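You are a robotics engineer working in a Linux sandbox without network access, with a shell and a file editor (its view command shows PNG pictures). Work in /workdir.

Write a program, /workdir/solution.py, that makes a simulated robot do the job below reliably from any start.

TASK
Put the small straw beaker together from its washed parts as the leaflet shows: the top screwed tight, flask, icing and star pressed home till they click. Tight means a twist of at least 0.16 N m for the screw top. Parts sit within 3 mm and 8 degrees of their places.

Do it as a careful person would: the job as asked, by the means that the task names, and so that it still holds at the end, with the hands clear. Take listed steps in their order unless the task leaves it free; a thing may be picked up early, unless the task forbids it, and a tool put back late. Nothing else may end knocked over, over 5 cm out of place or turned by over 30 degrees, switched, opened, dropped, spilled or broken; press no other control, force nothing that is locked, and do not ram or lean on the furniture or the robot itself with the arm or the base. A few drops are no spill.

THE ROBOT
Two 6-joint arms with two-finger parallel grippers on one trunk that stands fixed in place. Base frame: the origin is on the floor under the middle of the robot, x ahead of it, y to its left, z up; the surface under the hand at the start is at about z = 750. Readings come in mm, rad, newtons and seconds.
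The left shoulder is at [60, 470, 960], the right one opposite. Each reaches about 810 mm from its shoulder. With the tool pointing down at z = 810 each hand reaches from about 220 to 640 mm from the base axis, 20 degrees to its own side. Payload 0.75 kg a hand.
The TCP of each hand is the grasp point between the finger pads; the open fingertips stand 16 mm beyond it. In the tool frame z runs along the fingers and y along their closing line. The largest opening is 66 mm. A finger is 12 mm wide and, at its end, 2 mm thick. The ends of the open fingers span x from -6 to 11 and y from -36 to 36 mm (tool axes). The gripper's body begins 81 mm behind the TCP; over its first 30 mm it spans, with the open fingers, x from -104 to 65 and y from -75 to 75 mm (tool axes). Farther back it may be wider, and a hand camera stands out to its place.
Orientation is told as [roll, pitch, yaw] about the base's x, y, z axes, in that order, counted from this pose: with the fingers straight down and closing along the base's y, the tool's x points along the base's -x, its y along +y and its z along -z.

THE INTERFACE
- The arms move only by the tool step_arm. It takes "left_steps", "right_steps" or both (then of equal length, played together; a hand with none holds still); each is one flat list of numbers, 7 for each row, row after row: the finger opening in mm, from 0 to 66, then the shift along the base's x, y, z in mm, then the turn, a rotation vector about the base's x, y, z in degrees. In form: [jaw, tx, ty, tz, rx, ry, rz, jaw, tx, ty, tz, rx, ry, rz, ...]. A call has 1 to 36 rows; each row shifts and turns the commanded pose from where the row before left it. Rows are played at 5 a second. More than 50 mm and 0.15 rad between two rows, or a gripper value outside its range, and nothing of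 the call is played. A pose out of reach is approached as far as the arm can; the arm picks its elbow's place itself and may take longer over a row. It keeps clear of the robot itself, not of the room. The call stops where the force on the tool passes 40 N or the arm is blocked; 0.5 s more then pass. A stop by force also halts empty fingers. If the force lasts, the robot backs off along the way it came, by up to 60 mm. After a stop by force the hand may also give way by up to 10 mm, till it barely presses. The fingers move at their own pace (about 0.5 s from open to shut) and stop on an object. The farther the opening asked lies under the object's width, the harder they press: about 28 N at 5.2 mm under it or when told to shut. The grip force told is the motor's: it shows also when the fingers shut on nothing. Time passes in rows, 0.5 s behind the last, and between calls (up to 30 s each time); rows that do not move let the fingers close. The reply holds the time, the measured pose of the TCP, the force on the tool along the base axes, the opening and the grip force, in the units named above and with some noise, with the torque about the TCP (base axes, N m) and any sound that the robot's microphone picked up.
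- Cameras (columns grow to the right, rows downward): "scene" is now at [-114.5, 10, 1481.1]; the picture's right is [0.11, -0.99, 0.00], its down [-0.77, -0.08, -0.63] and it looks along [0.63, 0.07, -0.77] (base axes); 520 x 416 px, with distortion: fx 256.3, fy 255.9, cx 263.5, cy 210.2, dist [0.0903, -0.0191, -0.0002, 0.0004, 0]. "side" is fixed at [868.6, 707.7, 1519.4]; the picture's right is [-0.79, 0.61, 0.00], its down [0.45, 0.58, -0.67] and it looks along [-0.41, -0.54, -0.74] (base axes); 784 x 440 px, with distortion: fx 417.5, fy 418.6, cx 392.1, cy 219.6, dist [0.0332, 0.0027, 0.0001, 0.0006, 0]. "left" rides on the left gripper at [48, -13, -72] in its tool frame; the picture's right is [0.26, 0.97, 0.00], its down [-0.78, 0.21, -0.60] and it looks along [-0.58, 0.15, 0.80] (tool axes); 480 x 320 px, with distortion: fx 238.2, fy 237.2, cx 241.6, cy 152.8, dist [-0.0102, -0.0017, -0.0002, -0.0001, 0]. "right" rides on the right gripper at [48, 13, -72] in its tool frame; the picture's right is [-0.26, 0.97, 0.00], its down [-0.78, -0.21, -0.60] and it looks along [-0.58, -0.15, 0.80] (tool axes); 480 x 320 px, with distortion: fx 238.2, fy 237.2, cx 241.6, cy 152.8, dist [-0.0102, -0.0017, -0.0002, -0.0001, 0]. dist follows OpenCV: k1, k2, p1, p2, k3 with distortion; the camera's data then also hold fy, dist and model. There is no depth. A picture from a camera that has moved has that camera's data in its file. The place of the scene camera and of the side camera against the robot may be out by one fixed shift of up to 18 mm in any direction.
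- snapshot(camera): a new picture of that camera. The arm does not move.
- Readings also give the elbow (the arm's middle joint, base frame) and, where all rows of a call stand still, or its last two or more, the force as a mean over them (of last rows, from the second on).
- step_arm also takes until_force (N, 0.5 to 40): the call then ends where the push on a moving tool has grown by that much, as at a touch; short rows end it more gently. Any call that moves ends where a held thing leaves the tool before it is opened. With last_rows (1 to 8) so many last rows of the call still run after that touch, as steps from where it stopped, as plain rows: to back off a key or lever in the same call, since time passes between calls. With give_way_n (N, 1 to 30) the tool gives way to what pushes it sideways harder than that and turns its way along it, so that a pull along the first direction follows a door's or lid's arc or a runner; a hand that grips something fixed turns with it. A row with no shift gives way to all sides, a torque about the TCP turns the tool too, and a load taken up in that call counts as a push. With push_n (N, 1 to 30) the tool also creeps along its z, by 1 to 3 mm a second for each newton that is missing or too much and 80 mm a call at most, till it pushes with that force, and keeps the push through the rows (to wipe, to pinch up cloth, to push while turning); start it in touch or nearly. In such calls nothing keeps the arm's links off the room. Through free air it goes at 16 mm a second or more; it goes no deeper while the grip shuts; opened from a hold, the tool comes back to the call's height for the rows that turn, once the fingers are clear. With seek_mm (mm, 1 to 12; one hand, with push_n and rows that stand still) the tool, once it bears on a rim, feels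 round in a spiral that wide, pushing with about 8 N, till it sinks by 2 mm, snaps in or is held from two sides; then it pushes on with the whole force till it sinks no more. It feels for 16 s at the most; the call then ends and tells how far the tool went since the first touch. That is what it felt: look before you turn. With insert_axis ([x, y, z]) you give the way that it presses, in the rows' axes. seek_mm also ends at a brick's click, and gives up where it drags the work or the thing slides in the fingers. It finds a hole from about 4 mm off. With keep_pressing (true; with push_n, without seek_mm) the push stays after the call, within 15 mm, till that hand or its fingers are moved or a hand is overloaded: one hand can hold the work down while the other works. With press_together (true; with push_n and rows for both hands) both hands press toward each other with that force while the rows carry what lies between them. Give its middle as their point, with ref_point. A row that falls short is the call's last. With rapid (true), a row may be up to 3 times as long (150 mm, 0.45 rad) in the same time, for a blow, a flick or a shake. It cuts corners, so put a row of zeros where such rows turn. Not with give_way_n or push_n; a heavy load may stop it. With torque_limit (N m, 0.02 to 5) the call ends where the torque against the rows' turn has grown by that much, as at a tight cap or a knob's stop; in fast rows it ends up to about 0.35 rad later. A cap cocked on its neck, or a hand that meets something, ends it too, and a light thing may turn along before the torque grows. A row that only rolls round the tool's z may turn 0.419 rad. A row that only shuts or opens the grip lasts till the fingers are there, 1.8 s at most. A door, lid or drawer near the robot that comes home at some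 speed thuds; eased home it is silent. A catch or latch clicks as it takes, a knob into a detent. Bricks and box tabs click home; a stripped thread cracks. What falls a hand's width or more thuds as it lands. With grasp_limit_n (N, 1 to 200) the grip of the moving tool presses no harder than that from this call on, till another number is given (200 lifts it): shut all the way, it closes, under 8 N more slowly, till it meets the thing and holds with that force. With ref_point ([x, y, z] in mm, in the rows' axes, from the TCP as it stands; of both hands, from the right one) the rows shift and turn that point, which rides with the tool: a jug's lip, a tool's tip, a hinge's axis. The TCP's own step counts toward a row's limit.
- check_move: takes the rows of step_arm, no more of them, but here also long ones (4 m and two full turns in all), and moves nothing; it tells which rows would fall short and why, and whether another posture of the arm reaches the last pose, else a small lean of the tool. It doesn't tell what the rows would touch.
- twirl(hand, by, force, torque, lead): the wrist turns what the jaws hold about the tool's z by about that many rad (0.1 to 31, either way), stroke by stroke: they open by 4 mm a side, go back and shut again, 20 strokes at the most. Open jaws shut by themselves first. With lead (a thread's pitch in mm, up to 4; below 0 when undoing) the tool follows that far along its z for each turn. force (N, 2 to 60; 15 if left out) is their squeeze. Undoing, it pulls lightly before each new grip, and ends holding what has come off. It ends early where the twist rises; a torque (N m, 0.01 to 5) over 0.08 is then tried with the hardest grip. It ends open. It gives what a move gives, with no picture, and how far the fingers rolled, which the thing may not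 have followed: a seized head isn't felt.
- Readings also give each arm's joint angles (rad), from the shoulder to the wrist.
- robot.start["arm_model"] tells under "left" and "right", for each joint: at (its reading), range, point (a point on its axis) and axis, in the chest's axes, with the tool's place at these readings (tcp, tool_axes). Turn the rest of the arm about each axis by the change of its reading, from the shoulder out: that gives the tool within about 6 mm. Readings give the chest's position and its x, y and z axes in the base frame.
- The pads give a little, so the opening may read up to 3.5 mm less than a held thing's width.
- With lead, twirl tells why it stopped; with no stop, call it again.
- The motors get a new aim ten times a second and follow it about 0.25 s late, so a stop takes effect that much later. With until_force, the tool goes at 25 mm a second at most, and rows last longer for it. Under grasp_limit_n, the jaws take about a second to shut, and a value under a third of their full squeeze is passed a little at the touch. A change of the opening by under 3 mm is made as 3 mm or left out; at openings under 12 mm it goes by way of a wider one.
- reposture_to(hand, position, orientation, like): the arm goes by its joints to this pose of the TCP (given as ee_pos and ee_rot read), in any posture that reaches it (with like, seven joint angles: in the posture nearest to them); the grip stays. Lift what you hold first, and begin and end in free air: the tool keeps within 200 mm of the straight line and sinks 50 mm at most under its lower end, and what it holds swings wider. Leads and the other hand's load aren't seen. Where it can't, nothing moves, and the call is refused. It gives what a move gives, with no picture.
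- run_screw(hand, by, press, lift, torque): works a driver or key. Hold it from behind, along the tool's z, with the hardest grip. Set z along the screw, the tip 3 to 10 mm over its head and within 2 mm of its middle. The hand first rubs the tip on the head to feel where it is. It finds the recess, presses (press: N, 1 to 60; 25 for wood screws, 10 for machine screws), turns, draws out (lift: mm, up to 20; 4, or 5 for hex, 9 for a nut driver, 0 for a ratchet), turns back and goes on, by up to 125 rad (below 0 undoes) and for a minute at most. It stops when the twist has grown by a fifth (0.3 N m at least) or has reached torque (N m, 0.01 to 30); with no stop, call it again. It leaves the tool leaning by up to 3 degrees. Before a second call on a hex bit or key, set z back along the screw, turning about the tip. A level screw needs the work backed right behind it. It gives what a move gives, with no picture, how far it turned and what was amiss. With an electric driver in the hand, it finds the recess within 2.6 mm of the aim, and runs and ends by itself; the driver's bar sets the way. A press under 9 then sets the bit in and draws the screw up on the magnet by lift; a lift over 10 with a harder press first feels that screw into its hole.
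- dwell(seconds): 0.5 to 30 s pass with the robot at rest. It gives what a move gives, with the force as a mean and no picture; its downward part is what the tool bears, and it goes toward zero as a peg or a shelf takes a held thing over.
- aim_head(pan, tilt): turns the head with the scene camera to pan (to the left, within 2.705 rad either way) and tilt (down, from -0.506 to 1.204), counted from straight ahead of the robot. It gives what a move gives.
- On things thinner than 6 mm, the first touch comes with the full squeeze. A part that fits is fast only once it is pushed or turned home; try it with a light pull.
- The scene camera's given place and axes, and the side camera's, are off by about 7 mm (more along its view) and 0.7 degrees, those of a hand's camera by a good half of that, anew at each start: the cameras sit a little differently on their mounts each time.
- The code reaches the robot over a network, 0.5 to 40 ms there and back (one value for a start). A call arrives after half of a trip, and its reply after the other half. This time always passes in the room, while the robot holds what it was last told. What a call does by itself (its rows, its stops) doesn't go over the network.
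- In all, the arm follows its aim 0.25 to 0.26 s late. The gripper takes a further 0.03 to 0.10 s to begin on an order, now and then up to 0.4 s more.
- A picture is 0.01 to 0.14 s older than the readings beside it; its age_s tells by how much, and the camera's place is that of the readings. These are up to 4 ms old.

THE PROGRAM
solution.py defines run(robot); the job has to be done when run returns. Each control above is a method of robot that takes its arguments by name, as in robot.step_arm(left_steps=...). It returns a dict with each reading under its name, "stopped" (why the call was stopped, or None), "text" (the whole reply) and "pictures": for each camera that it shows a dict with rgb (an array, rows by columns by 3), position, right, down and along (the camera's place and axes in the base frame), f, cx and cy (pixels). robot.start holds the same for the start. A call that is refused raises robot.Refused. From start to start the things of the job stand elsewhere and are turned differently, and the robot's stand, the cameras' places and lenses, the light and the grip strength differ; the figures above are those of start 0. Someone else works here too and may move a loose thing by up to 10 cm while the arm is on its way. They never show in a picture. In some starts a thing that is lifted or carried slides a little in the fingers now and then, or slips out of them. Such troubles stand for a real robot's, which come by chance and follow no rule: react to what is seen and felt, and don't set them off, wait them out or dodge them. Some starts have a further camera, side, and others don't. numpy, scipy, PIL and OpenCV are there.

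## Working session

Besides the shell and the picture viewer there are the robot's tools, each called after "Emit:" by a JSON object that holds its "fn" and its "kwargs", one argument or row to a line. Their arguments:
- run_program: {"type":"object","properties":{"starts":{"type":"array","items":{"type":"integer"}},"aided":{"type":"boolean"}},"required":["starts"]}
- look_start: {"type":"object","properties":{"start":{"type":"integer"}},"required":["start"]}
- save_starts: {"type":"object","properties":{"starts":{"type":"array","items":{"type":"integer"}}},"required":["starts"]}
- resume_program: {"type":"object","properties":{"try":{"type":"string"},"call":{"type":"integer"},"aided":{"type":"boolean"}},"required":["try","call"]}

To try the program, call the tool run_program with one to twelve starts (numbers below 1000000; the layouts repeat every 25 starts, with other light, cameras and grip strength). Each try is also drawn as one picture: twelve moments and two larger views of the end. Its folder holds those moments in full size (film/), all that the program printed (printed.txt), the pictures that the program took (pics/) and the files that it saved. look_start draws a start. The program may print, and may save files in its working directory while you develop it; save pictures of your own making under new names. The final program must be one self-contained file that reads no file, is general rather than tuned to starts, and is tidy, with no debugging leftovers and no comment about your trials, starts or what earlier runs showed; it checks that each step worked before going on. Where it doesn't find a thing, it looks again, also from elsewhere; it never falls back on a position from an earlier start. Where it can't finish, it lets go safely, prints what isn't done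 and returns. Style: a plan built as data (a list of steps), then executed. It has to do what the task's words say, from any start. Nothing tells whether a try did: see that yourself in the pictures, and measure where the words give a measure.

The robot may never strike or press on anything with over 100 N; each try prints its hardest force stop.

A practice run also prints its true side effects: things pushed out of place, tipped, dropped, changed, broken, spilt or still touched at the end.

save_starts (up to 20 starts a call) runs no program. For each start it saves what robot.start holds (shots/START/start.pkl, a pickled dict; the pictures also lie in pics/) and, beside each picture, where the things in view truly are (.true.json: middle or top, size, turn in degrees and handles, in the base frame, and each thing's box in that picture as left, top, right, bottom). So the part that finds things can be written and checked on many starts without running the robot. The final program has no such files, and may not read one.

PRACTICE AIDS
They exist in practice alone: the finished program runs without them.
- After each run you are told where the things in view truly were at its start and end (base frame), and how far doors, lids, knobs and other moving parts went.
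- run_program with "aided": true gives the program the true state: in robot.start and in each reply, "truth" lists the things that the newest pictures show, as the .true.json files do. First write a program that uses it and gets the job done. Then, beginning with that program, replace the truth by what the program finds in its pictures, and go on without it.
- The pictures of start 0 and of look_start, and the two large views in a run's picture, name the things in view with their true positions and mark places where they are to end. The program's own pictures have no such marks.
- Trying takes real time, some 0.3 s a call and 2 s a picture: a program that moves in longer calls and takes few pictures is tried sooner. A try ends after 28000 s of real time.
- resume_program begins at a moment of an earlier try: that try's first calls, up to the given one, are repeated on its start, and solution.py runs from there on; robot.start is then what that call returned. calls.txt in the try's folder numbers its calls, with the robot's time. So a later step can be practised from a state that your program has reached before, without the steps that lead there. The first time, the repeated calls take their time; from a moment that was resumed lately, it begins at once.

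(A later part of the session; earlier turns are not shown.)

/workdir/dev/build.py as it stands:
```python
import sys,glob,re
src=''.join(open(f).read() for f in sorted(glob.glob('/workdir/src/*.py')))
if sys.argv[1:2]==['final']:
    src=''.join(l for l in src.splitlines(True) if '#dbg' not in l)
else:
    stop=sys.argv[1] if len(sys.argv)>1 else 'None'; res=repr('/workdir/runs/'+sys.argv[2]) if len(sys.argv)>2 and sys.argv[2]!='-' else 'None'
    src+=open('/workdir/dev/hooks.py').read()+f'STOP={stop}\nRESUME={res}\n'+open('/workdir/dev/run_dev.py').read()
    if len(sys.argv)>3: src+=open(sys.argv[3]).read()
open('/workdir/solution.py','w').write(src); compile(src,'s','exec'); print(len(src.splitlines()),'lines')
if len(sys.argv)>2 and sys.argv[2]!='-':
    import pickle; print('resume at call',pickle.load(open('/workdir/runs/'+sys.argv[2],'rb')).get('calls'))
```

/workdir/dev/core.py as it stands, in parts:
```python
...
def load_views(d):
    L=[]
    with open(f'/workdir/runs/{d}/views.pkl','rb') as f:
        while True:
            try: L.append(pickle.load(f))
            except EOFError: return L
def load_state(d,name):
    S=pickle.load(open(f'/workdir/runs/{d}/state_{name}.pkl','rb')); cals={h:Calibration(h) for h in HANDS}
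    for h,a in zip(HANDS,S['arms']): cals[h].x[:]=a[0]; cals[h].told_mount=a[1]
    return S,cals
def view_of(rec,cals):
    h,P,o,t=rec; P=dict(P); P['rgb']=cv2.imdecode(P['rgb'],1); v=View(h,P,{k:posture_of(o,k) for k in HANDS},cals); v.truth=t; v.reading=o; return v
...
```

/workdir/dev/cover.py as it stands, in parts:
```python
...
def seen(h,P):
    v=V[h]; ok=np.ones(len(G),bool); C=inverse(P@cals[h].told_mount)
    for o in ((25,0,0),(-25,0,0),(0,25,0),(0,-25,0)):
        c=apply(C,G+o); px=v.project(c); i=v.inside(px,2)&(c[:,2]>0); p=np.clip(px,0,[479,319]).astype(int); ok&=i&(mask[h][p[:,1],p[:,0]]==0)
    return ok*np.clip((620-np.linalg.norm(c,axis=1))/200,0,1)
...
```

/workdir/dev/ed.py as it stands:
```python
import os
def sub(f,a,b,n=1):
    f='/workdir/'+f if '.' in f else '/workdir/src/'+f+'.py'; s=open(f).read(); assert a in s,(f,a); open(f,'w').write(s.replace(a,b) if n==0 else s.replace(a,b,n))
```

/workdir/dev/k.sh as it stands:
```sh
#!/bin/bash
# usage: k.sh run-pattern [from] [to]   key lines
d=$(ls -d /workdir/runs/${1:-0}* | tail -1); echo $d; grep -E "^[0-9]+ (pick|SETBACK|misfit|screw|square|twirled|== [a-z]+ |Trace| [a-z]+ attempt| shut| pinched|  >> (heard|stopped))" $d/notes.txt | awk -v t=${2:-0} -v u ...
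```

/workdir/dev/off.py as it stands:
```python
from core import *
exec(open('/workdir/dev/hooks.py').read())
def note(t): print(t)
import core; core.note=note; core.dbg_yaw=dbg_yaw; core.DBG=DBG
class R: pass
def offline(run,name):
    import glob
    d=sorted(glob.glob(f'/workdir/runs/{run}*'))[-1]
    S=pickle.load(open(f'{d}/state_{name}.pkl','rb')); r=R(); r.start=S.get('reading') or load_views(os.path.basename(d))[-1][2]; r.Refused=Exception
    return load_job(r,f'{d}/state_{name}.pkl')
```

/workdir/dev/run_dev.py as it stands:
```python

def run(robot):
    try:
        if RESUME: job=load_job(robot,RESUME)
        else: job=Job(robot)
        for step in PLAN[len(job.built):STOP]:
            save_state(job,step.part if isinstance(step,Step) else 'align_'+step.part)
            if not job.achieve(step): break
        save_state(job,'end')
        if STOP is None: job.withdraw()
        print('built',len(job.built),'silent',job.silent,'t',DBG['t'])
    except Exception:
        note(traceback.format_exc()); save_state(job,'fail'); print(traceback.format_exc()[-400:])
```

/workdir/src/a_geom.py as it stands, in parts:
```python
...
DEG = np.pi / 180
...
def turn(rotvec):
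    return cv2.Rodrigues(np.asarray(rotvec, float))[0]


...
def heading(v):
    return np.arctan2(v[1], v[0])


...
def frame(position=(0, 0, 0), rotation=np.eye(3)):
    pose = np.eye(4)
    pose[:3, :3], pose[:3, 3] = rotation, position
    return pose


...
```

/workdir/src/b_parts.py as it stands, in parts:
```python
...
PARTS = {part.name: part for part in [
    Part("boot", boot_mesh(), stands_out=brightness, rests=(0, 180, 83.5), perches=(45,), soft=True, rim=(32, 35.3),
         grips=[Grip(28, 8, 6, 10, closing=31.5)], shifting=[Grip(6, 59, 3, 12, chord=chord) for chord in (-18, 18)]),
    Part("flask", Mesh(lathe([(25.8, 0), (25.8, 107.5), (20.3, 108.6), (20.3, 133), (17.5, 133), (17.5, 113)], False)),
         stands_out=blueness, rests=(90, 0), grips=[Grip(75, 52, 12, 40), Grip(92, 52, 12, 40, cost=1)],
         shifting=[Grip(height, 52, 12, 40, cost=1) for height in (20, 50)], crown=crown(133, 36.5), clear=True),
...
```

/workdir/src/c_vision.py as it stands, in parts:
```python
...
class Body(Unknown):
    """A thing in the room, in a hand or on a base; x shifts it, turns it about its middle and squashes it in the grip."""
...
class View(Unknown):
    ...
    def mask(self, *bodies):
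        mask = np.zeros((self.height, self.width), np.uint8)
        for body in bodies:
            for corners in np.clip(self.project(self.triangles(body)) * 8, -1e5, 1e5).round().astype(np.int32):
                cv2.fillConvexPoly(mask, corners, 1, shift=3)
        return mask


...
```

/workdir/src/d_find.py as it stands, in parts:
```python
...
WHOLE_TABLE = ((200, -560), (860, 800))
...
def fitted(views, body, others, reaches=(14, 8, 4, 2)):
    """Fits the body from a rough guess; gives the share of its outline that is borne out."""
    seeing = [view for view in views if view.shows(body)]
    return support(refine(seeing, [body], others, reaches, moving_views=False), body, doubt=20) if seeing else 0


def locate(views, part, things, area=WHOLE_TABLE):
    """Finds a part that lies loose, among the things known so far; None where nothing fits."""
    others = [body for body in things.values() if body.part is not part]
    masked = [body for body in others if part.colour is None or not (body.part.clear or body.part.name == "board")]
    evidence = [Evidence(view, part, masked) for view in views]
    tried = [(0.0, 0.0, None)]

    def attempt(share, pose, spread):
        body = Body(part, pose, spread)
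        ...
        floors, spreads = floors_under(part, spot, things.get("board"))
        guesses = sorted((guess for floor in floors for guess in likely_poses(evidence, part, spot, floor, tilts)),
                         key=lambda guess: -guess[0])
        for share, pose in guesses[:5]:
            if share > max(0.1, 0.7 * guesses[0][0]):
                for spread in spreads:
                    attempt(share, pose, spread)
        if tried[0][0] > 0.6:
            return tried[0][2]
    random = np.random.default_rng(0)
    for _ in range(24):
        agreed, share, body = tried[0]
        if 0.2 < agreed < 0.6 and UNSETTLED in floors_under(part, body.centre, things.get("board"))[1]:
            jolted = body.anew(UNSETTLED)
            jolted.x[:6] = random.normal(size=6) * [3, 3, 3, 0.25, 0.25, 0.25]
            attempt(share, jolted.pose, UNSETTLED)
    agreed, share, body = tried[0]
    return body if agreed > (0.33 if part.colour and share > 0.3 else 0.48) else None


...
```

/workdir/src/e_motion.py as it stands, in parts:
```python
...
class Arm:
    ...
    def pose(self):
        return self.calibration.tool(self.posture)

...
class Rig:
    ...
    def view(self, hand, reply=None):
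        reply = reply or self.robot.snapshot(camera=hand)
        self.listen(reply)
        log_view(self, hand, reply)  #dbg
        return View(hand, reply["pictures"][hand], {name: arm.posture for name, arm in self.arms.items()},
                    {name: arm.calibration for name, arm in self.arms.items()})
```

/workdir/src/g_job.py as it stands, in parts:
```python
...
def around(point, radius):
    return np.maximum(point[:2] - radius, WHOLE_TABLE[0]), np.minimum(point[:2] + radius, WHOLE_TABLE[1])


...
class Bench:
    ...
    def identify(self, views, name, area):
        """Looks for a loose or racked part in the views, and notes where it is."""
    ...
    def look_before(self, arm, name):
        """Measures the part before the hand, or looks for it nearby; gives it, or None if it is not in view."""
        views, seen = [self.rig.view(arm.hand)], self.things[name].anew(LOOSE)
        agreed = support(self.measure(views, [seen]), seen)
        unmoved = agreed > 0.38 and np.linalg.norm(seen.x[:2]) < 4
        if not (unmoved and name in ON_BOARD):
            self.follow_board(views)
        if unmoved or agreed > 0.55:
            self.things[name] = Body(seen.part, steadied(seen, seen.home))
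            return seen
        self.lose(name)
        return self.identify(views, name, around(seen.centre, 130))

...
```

```bash
cd /workdir/dev && cat > e1.py <<'EOF'
from ed import sub
sub('d_find.py','''def locate(views, part, things, area=WHOLE_TABLE):''','''def either_way(evidence, body, others):
    """A clear part that lies on its side looks much the same end for end, or shifted along: the best fit among those."""
    part, views = body.part, [each.view for each in evidence]
    if not part.clear or abs(body.pose[2, 2]) > 0.5:
        return body
    ways = (body.pose, body.pose @ frame(2 * part.mesh.centre, turn(np.pi * X)))
    fits = [Body(part, way @ frame(shift * Z), body.spread[:6]) for way in ways for shift in range(-24, 25, 8)]
    agreed = np.array([fitted(views, fit, others) for fit in fits])
    filled = np.array([sum(each.map[each.view.mask(fit) > 0].sum(0) for each in evidence) @ (1, -0.35) for fit in fits])
    note(f"    either way {agreed.round(2)} {(filled / (np.abs(filled).max() + 1)).round(2)}")  #dbg
    return fits[np.argmax(agreed + 1.5 * filled / (np.abs(filled).max() + 1))]


def locate(views, part, things, area=WHOLE_TABLE):''')
sub('d_find.py','''            return tried[0][2]
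''','''            return either_way(evidence, tried[0][2], others)
''')
sub('d_find.py','''    return body if agreed > (0.33 if part.colour and share > 0.3 else 0.48) else None''','''    return either_way(evidence, body, others) if agreed > (0.33 if part.colour and share > 0.3 else 0.48) else None''')
sub('g_job.py','''        return self.identify(views, name, around(seen.centre, 130))''','''        return None if seen.part.clear else self.identify(views, name, around(seen.centre, 130))''')
sub('g_job.py','''        """Measures the part before the hand, or looks for it nearby; gives it, or None if it is not in view."""''','''        """Measures the part before the hand, or looks for it nearby; gives it, or None if that takes further views."""''')
EOF
python e1.py; cat > t27.py <<'EOF'
from off import *
import sys,glob
lines=[]
core.note=lambda t:lines.append(t)
FL=PARTS['flask']
runs=[os.path.basename(d) for d in sorted(glob.glob('/workdir/runs/07[26]_*')) if os.path.exists(d+'/state_surveyed.pkl') and os.path.exists(d+'/views.pkl')]
for run in runs[int(sys.argv[1])::2]:
    S,cals=load_state(run,'surveyed'); L=load_views(run); things={n:Body(PARTS[n],P) for n,P in S['things'].items()}
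    V=[view_of(r,cals) for r in L[:12]]; t=time.time(); del lines[:]
    b=locate(V,FL,{n:x for n,x in things.items() if n not in('flask','boot')}); T=S['truth'].get('flask')
    e=[l for l in lines if 'either' in l]
    print(run,f'{time.time()-t:.0f}s','same way',(b.pose[:3,2]@things['flask'].pose[:3,2]).round(2),'moved',np.linalg.norm(b.centre-things['flask'].centre).round(1),'true-est',T and (T['centre']-b.centre).round(0),T and T['yaw'],round(heading(b.pose[:,2])/DEG),flush=True)
EOF
(timeout 400 python t27.py 0 & timeout 400 python t27.py 1; wait) 2>&1 | sort; cd ..; for s in 532 540; do dev/k.sh 076_start$s | grep -A6 "== star" | cut -c1-1500; done
```

```text
072_start475 2s same way 1.0 moved 0.1 true-est [ 2. -6.  0.] -87.0 -88
072_start477 1s same way 1.0 moved 0.2 true-est [-10.  -3.   0.] 22.0 22
072_start478 1s same way 1.0 moved 0.8 true-est [-4. -1.  0.] -115.0 -107
072_start479 1s same way 1.0 moved 0.3 true-est [-7. -5.  0.] 79.0 68
076_start527 1s same way 1.0 moved 0.2 true-est [-9. -3.  0.] 22.0 22
076_start529 2s same way 1.0 moved 0.4 true-est [-7. -6.  0.] 79.0 68
076_start530 4s same way 1.0 moved 3.7 true-est [-14.  -2.   0.] -148.0 15
076_start531 4s same way 1.0 moved 0.2 true-est [-11.  -2.   0.] 163.0 142
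076_start532 2s same way 1.0 moved 0.3 true-est [-2. -0. -0.] -98.0 -94
076_start533 1s same way 1.0 moved 0.2 true-est [-7. -1.  0.] -43.0 -35
076_start535 3s same way 1.0 moved 0.2 true-est [-0. -5.  0.] 15.0 30
076_start536 2s same way 1.0 moved 0.3 true-est [ 1. -4.  0.] 24.0 40
076_start538 1s same way 1.0 moved 0.2 true-est [-1. -2.  1.] 3.0 18
076_start540 2s same way 1.0 moved 0.3 true-est [ 1. -7. -0.] 83.0 99
076_start542 2s same way 1.0 moved 1.5 true-est [-5.  3.  2.] 16.0 22
076_start545 1s same way 1.0 moved 0.6 true-est [-7. -5.  1.] -80.0 -60
1455 == star call 1326 real 3730 | 1455 pick star right cost 8.1 direct False lean -100 open 39 | shut 14.1 | 1529 pick star right cost 5.4 lean 50 open 54 | shut 0.0
1547 SETBACK star: the fingers missed | 1555 pick star right cost 5.4 lean 50 open 64 | 1567 pick star right cost 7.8 lean -80 open 64 | shut 38.5 | star attempt: 16.5 of 20.0 left; [-0.5 0.1 0. ] | hop attempt 0: 1.9 | misfit star [0.2 0.4 0.6] support 0.79 | 1655 pick press right cost 0.8 lean 0 steadied True | 1655 screw holder left cost 4.4 z [-0.17 -0.85 -0.49] open 66.0 | shut 50.0 | >> heard: snap | misfit star [-4. 0.7 1.7] support 0.84 | misfit line collar [-1.] collar -4.9/175.0 loop 175.0/176.0 star 176.1/176.0 | misfit line loop [-0.2 -1.8] collar -4.9/175.0 loop 174.9/176.0 star 176.8/176.0
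1766 == end call 1567 real 4410
1372 == star call 1295 real 3971 | 1372 pick star left cost 9.6 direct False lean -115 open 39 | shut 14.1 | 1459 pick star left cost 5.2 lean 50 open 64 | shut 0.0
1477 SETBACK star: the fingers missed | 1486 pick star left cost 5.2 lean 50 open 64 | 1489 pick star left cost 5.1 lean 50 open 64 | shut 38.5 | star attempt: 15.9 of 20.0 left; [0.2 0.1 0. ] | hop attempt 0: 1.4 | misfit star [0.1 0.7 0.2] support 0.86 | 1575 pick press left cost 0.9 lean 10 steadied True | 1575 screw holder right cost 4.5 z [-0.73 0.47 -0.5 ] open 66.0 | shut 50.7 | >> heard: snap | misfit star [-3.1 0.2 3.9] support 0.81 | misfit line collar [3.5] collar -14.0/-14.0 loop 165.8/165.0 star -17.6/-16.0 | misfit line loop [-0.5 3. ] collar -14.0/-14.0 loop 165.5/165.0 star -17.5/-16.0
1676 == end call 1551 real 4625Traceback (most recent call last):
  File "/workdir/dev/e1.py", line 2, in <module>
    sub('d_find.py','''def locate(views, part, things, area=WHOLE_TABLE):''','''def either_way(evidence, body, others):
    ~~~^^^^^^^^^^^^^^^^^^^^^^^^^^^^^^^^^^^^^^^^^^^^^^^^^^^^^^^^^^^^^^^^^^^^^^^^^^^^^^^^^^^^^^^^^^^^^^^^^^^^^^^^^^^^^^^^
        """A clear part that lies on its side looks much the same end for end, or shifted along: the best fit among those."""
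        ^^^^^^^^^^^^^^^^^^^^^^^^^^^^^^^^^^^^^^^^^^^^^^^^^^^^^^^^^^^^^^^^^^^^^^^^^^^^^^^^^^^^^^^^^^^^^^^^^^^^^^^^^^^^^^^^^^^^^
    ...<10 lines>...
    
    
    def locate(views, part, things, area=WHOLE_TABLE):''')
    ^^^^^^^^^^^^^^^^^^^^^^^^^^^^^^^^^^^^^^^^^^^^^^^^^^^^^^
  File "/workdir/dev/ed.py", line 3, in sub
    f='/workdir/'+f if '.' in f else '/workdir/src/'+f+'.py'; s=open(f).read(); assert a in s,(f,a); open(f,'w').write(s.replace(a,b) if n==0 else s.replace(a,b,n))
                                                                ~~~~^^^
FileNotFoundError: [Errno 2] No such file or directory: '/workdir/d_find.py'
```

```bash
cd /workdir/dev && sed -i "s/'d_find.py'/'d_find'/; s/'g_job.py'/'g_job'/" e1.py && python e1.py; (timeout 400 python t27.py 0 & timeout 400 python t27.py 1; wait) 2>&1 | sort; cd ..; awk '$1>=1455 && $1<=1570' runs/076_start532/notes.txt | grep -v "glide" | cut -c1-200;  awk '$1>=1372 && $1<=1492' runs/076_start540/notes.txt | grep -v "glide" | cut -c1-200
```

```text
072_start475 8s same way 1.0 moved 0.1 true-est [ 2. -6.  1.] -87.0 -88
072_start477 8s same way 1.0 moved 0.5 true-est [-10.  -3.   0.] 22.0 22
072_start478 6s same way 1.0 moved 0.7 true-est [-4. -1.  0.] -115.0 -107
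072_start479 6s same way 1.0 moved 0.3 true-est [-7. -5.  0.] 79.0 68
076_start527 8s same way 1.0 moved 0.3 true-est [-9. -3.  0.] 22.0 22
076_start529 6s same way 1.0 moved 0.3 true-est [-7. -5.  0.] 79.0 68
076_start530 11s same way -1.0 moved 5.0 true-est [-5.  0.  0.] -148.0 -165
076_start531 11s same way 1.0 moved 0.2 true-est [-11.  -2.   0.] 163.0 142
076_start532 10s same way 1.0 moved 0.4 true-est [-2. -0. -1.] -98.0 -94
076_start533 6s same way 1.0 moved 0.2 true-est [-7. -1.  0.] -43.0 -35
076_start535 9s same way 1.0 moved 0.4 true-est [-1. -6.  0.] 15.0 30
076_start536 11s same way 1.0 moved 0.3 true-est [ 1. -4.  0.] 24.0 40
076_start538 8s same way 1.0 moved 0.3 true-est [-1. -2.  1.] 3.0 18
076_start540 10s same way 1.0 moved 0.7 true-est [ 2. -7. -1.] 83.0 99
076_start542 7s same way 1.0 moved 1.7 true-est [-5.  3.  2.] 16.0 22
076_start545 7s same way 1.0 moved 0.7 true-est [-7. -5.  1.] -80.0 -60
1455   m117 0.91 icing at [285.5 -19.9 904.5] tilt 0.7 d [ 0.4 -1.   1.8] [-0.7  0.1  2.4] sq -0.00 true-est [-0.6  0.8  1.8] tilt 0
1455   m117 0.78 boot at [285.5 -19.1 748.9] tilt 0.1 d [ 0.1 -0.1 -1.1] [ 0.1 -0.1  0. ] sq 0.00 true-est [-0.5  0.1  0.4] tilt 0
1455   m117 0.89 loop at [285.2 -19.6 899.5] tilt 0.1 d [-0.  -0.2  0.2] [ 0.   0.  -0.3] sq 0.00 true-est [-0.3  0.5  1.4] tilt 0
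1455   parts flask 0.53 [-0.  0. -0.] band 0.67 [0.3 0.3 0. ] collar 0.89 [ 0.3 -0.3 -0. ] sieve 0.00 [0. 0. 0.] seal 0.00 [0. 0. 0.] top 0.64 [-0.2  0.5 -0.2] straw 0.88 [-0.4 -0.  -0.1] loop 0.89 [-
1455 misfit icing [0.2 0.9 0.8] support 0.91
1455 == star call 1326 cpu 200 real 3730
1455 pick star right cost 8.1 direct False lean -100 open 39 tool z [ 0.12 -0.02 -0.99] q [  44.   52.   62.   -9.   62. -122.]
1492   m118 0.92 star at [ 481.9 -107.   767.3] tilt 92.8 d [-0.2 -2.7  0.6] [-1.2  0.3  0.2] sq 0.00 true-est [-0.2  4.1 -0.9] tilt 93
1502  shut 14.1 force 17.6 at (np.float64(-3.4412482500433534), array([0.51209736, 0.97466981, 0.01137554]))
1511   m119 0.80 star at [ 482.8 -109.8  865.5] tilt 92.0 d [ 0.  -0.  -0.1] [1.2 0.3 0.1] sq -0.00 true-est [-0.9  1.8 -0.5] tilt 93
1515   m120 0.86 star at [ 327.1 -269.6  815.3] tilt 91.6 d [ 0. -0. -0.] [1.1 0.1 0.1] sq -0.00 true-est [-0.7  1.3 -0.5] tilt 93
1523    met at 0.6 push 6.5 free 1.4
1529 pick star right cost 5.4 direct True lean 50 open 54 tool z [-0.33  0.59 -0.73] q [  6.  34. 118.  44.  58.  31.]
1537   m121 0.88 star at [ 325.6 -273.6  758.5] tilt 92.6 d [ 0.6 -0.2 -0.2] [-0.5  0.5  0.5] sq 0.00 true-est [-0.1  1.4 -0.2] tilt 93
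1547  shut 0.0 force 25.7 at (np.float64(-1.2109020359215483), array([ 1.00314149,  0.50003428, -0.04715649]))
1547 SETBACK star: the fingers missed
1547 == setback1383 call 1383 cpu 235 real 3862
1555 pick star right cost 5.4 direct True lean 50 open 64 tool z [-0.35  0.58 -0.74] q [  6.  34. 117.  43.  59.  32.]
1558   m122 0.00 star at [ 325.9 -273.3  758.6] tilt 92.7 d [-0.   0.1  0. ] [ 0.1  0.  -1. ] sq -0.00 true-est [-11.1  61.3  -0.2] tilt 93
1558     guess star share 0.65 support 0.24 at [ 304. -237.  757.] axis [-0.77  0.64 -0.05]
1567     guess star share 0.80 support 0.75 at [ 330. -239.  757.] axis [-0.92 -0.39 -0.05]
1567     guess star share 0.66 support 0.32 at [ 335. -237.  757.] axis [ 0.91  0.42 -0.05]
1567 pick star right cost 7.8 direct True lean -80 open 64 tool z [ 0.21  0.09 -0.97] q [ 45.  19. 131. -18.  18.  38.]
1372   m110 0.89 icing at [301.7   6.7 905.4] tilt 0.1 d [-0.2 -0.5  0.1] [0.2 0.1 0.1] sq 0.00 true-est [ 1.2 -4.7 -0.2] tilt 0
1372   m110 0.75 boot at [301.7   7.3 749.9] tilt 0.2 d [-0.3  0.5 -0.1] [ 0.2 -0.1 -0. ] sq 0.00 true-est [ 1.3 -5.2 -0.6] tilt 0
1372   m110 0.88 loop at [301.8   6.8 900.2] tilt 0.2 d [ 0.2  0.  -0.1] [-0.  -0.  -0.1] sq -0.00 true-est [ 1.4 -5.   0.7] tilt 0
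1372   parts flask 0.31 [-0.1 -0.1  0. ] band 0.60 [-0.2 -0.   0. ] collar 0.83 [-0.2 -0.1  0.2] sieve 0.00 [0. 0. 0.] seal 0.00 [0. 0. 0.] top 0.66 [ 0.  0. -0.] straw 0.82 [ 0.2  0.2 -0.1] loop 0.88
1372 misfit icing [0.1 0.3 0.2] support 0.89
1372 == star call 1295 cpu 188 real 3971
1372 pick star left cost 9.6 direct False lean -115 open 39 tool z [-0.08 -0.37 -0.93] q [ 30.  61.  47.  24.  64. 102.]
1412   m111 0.92 star at [543.  114.6 759.7] tilt 92.6 d [-1.8  0.3  0.9] [-0.3  0.3 -0.2] sq -0.00 true-est [ 1.4 -5.6 -1.3] tilt 93
1432  shut 14.1 force 18.6 at (np.float64(-3.428772294620667), array([ 0.81541021, -0.32416669,  0.03204381]))
1436   m112 0.84 star at [538.8 115.7 789.5] tilt 93.0 d [0.  0.  0.1] [0.9 0.3 0.2] sq -0.00 true-est [ 1.8 -6.8 -0. ] tilt 93
1444   m113 0.78 star at [391.2 249.  809.1] tilt 92.2 d [-0.  0.  0.] [ 0.1  0.3 -0. ] sq -0.00 true-est [ 2.8 -6.1  0. ] tilt 94
1451    met at 0.6 push 7.9 free 0.7
1459 pick star left cost 5.2 direct True lean 50 open 64 tool z [-0.34 -0.58 -0.74] q [  7.  40. 102.  44.  63.  42.]
1468   m114 0.90 star at [384.8 252.9 759. ] tilt 92.6 d [-0.8 -2.1  0.3] [0.1 0.5 0. ] sq -0.00 true-est [ 3.9 -3.9 -0.7] tilt 93
1477  shut 0.0 force 19.8 at (np.float64(0.548476945487701), array([ 0.49875116,  0.55720805, -0.42102543]))
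1477 SETBACK star: the fingers missed
1477 == setback1364 call 1364 cpu 226 real 4124
1486 pick star left cost 5.2 direct True lean 50 open 64 tool z [-0.34 -0.58 -0.74] q [  8.  40. 102.  44.  63.  43.]
1489   m115 0.00 star at [384.6 252.9 759. ] tilt 92.6 d [-0.6  0.2  0. ] [0.  0.  0.8] sq 0.00 true-est [10.5 71.  -0.7] tilt 93
1489     guess star share 0.76 support 0.78 at [404. 354. 758.] axis [ 0.56  0.82 -0.05]
1489     guess star share 0.59 support 0.22 at [403. 351. 757.] axis [-0.54 -0.84 -0.05]
1489 pick star left cost 5.1 direct True lean 50 open 64 tool z [-0.38 -0.56 -0.73] q [-2. 42. 99. 36. 70. 36.]
```

```bash
cd /workdir; awk '$1>=1537 && $1<=1548' runs/076_start532/notes.txt | cut -c1-150;  awk '$1>=1468 && $1<=1478' runs/076_start540/notes.txt | cut -c1-150; grep -c "" runs/076_start540/calls.txt; ls runs/076_start540/pics | tail -25 | tr '\n' ' '; grep -h -B12 "SETBACK star: the fingers missed" runs/0[5-7]*/notes.txt | grep -E "pick star|shut" | cut -c1-140 | tail -20; echo; grep -h -A22 "pick star .*direct True" runs/0[5-7]*/notes.txt | grep -E "pick star| shut" | cut -c1-90 | awk '{if ($2=="pick") p=$4" "$9" "$10" "$11" "$12; else print p, $3}' | sort | awk '{print $3, ($NF<1?"miss":"ok")}' | sort | uniq -c
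```

```text
1537   m121 0.88 star at [ 325.6 -273.6  758.5] tilt 92.6 d [ 0.6 -0.2 -0.2] [-0.5  0.5  0.5] sq 0.00 true-est [-0.1  1.4 -0.2] tilt 93
1537    glide ahead 53.8 off [ 0.7 -3.7 -2. ] twist 1.2 push 1.3
1539    glide ahead 34.9 off [-0.2 -0.7 -0.3] twist 0.9 push 0.5
1540    glide ahead 14.2 off [-0.3 -0.   0.1] twist 0.0 push 1.1
1540    glide ahead 5.7 off [-0.4 -0.2  0. ] twist 0.0 push 0.9
1541    glide ahead 2.3 off [-0.3  0.7  0.4] twist 0.0 push 1.7
1542    glide ahead 1.1 off [-0.1 -0.6 -0.3] twist 0.0 push 0.6
1543    glide ahead -0.3 off [ 0.8  0.1 -0.2] twist 0.0 push 0.8
1543    glide ahead 13.7 off [ 0.8  0.1 -0.2] twist 0.0 push 0.8
1543    glide ahead 7.7 off [0.4 1.3 0.5] twist 0.0 push 0.2
1544    glide ahead 3.0 off [0.6 0.7 0.2] twist 0.0 push 0.5
1545    glide ahead 1.8 off [-0.8  0.6  0.5] twist 0.0 push -0.0
1546    glide ahead 0.1 off [-0.   0.6  0.3] twist 0.0 push -0.5
1547  shut 0.0 force 25.7 at (np.float64(-1.2109020359215483), array([ 1.00314149,  0.50003428, -0.04715649]))
1547 SETBACK star: the fingers missed
1547 == setback1383 call 1383 cpu 235 real 3862
1468   m114 0.90 star at [384.8 252.9 759. ] tilt 92.6 d [-0.8 -2.1  0.3] [0.1 0.5 0. ] sq -0.00 true-est [ 3.9 -3.9 -0.7] tilt 93
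1468    glide ahead 50.5 off [-5.7  2.2  0.6] twist 1.4 push 1.7
1469    glide ahead 31.7 off [-0.7 -0.9  0.6] twist 0.9 push 1.0
1470    glide ahead 12.2 off [-1.  -0.6  0.6] twist 0.0 push 1.2
1471    glide ahead 4.5 off [ 0.9  0.2 -0.4] twist 0.0 push 0.7
1471    glide ahead 0.7 off [ 0.7 -0.2 -0.1] twist 0.0 push 0.4
1472    glide ahead 0.1 off [-0.9  0.   0.2] twist 0.0 push 0.6
1473    glide ahead -2.0 off [ 2.   0.1 -0.6] twist 0.0 push -1.4
1474    glide ahead 0.3 off [ 0.1 -0.  -0. ] twist 0.0 push 0.2
1474    glide ahead 14.3 off [ 0.1 -0.  -0. ] twist 0.0 push 0.2
1474    glide ahead 9.4 off [-1.4  0.   0.4] twist 0.0 push 2.0
1475    glide ahead 3.1 off [ 0.  -0.1  0. ] twist 0.0 push 1.9
1476    glide ahead 0.7 off [ 0.4  0.1 -0.2] twist 0.0 push 1.2
1477  shut 0.0 force 19.8 at (np.float64(0.548476945487701), array([ 0.49875116,  0.55720805, -0.42102543]))
1477 SETBACK star: the fingers missed
1477 == setback1364 call 1364 cpu 226 real 4124
1553
613_right.png 616_right.json 616_right.png 617_left.json 617_left.png 652_left.json 652_left.png 653_right.json 653_right.png 657_left.json 657_left.png 658_right.json 658_right.png 679_right.json 679_right.png 680_left.json 680_left.png 781_right.json 781_right.png 782_left.json 782_left.png 945_right.json 945_right.png 946_left.json 946_left.png 1547  shut 0.0 force 25.7 at (np.float64(-1.2109020359215483), array([ 1.00314149,  0.50003428, -0.04715649]))
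1477  shut 0.0 force 19.8 at (np.float64(0.548476945487701), array([ 0.49875116,  0.55720805, -0.42102543]))

      3 -100 ok
      1 -50 ok
      1 -60 ok
      5 -70 ok
      3 -80 ok
      3 -90 ok
      1 120 ok
      2 50 miss
     22 50 ok
      5 60 ok
      2 70 ok
      2 80 ok
      1 90 ok
```

```bash
cd /workdir && python dev/build.py final && python dev/tidy.py; wc -l solution.py; cp -r src dev/bak/src_077; cp solution.py dev/bak/solution_077.py; grep -n -E "note\(|DBG|peek|dbg" solution.py
```

```text
2512 lines
once: ['__post_init__', 'run']
undefined: set()
long []
dbg []
2512 solution.py
```

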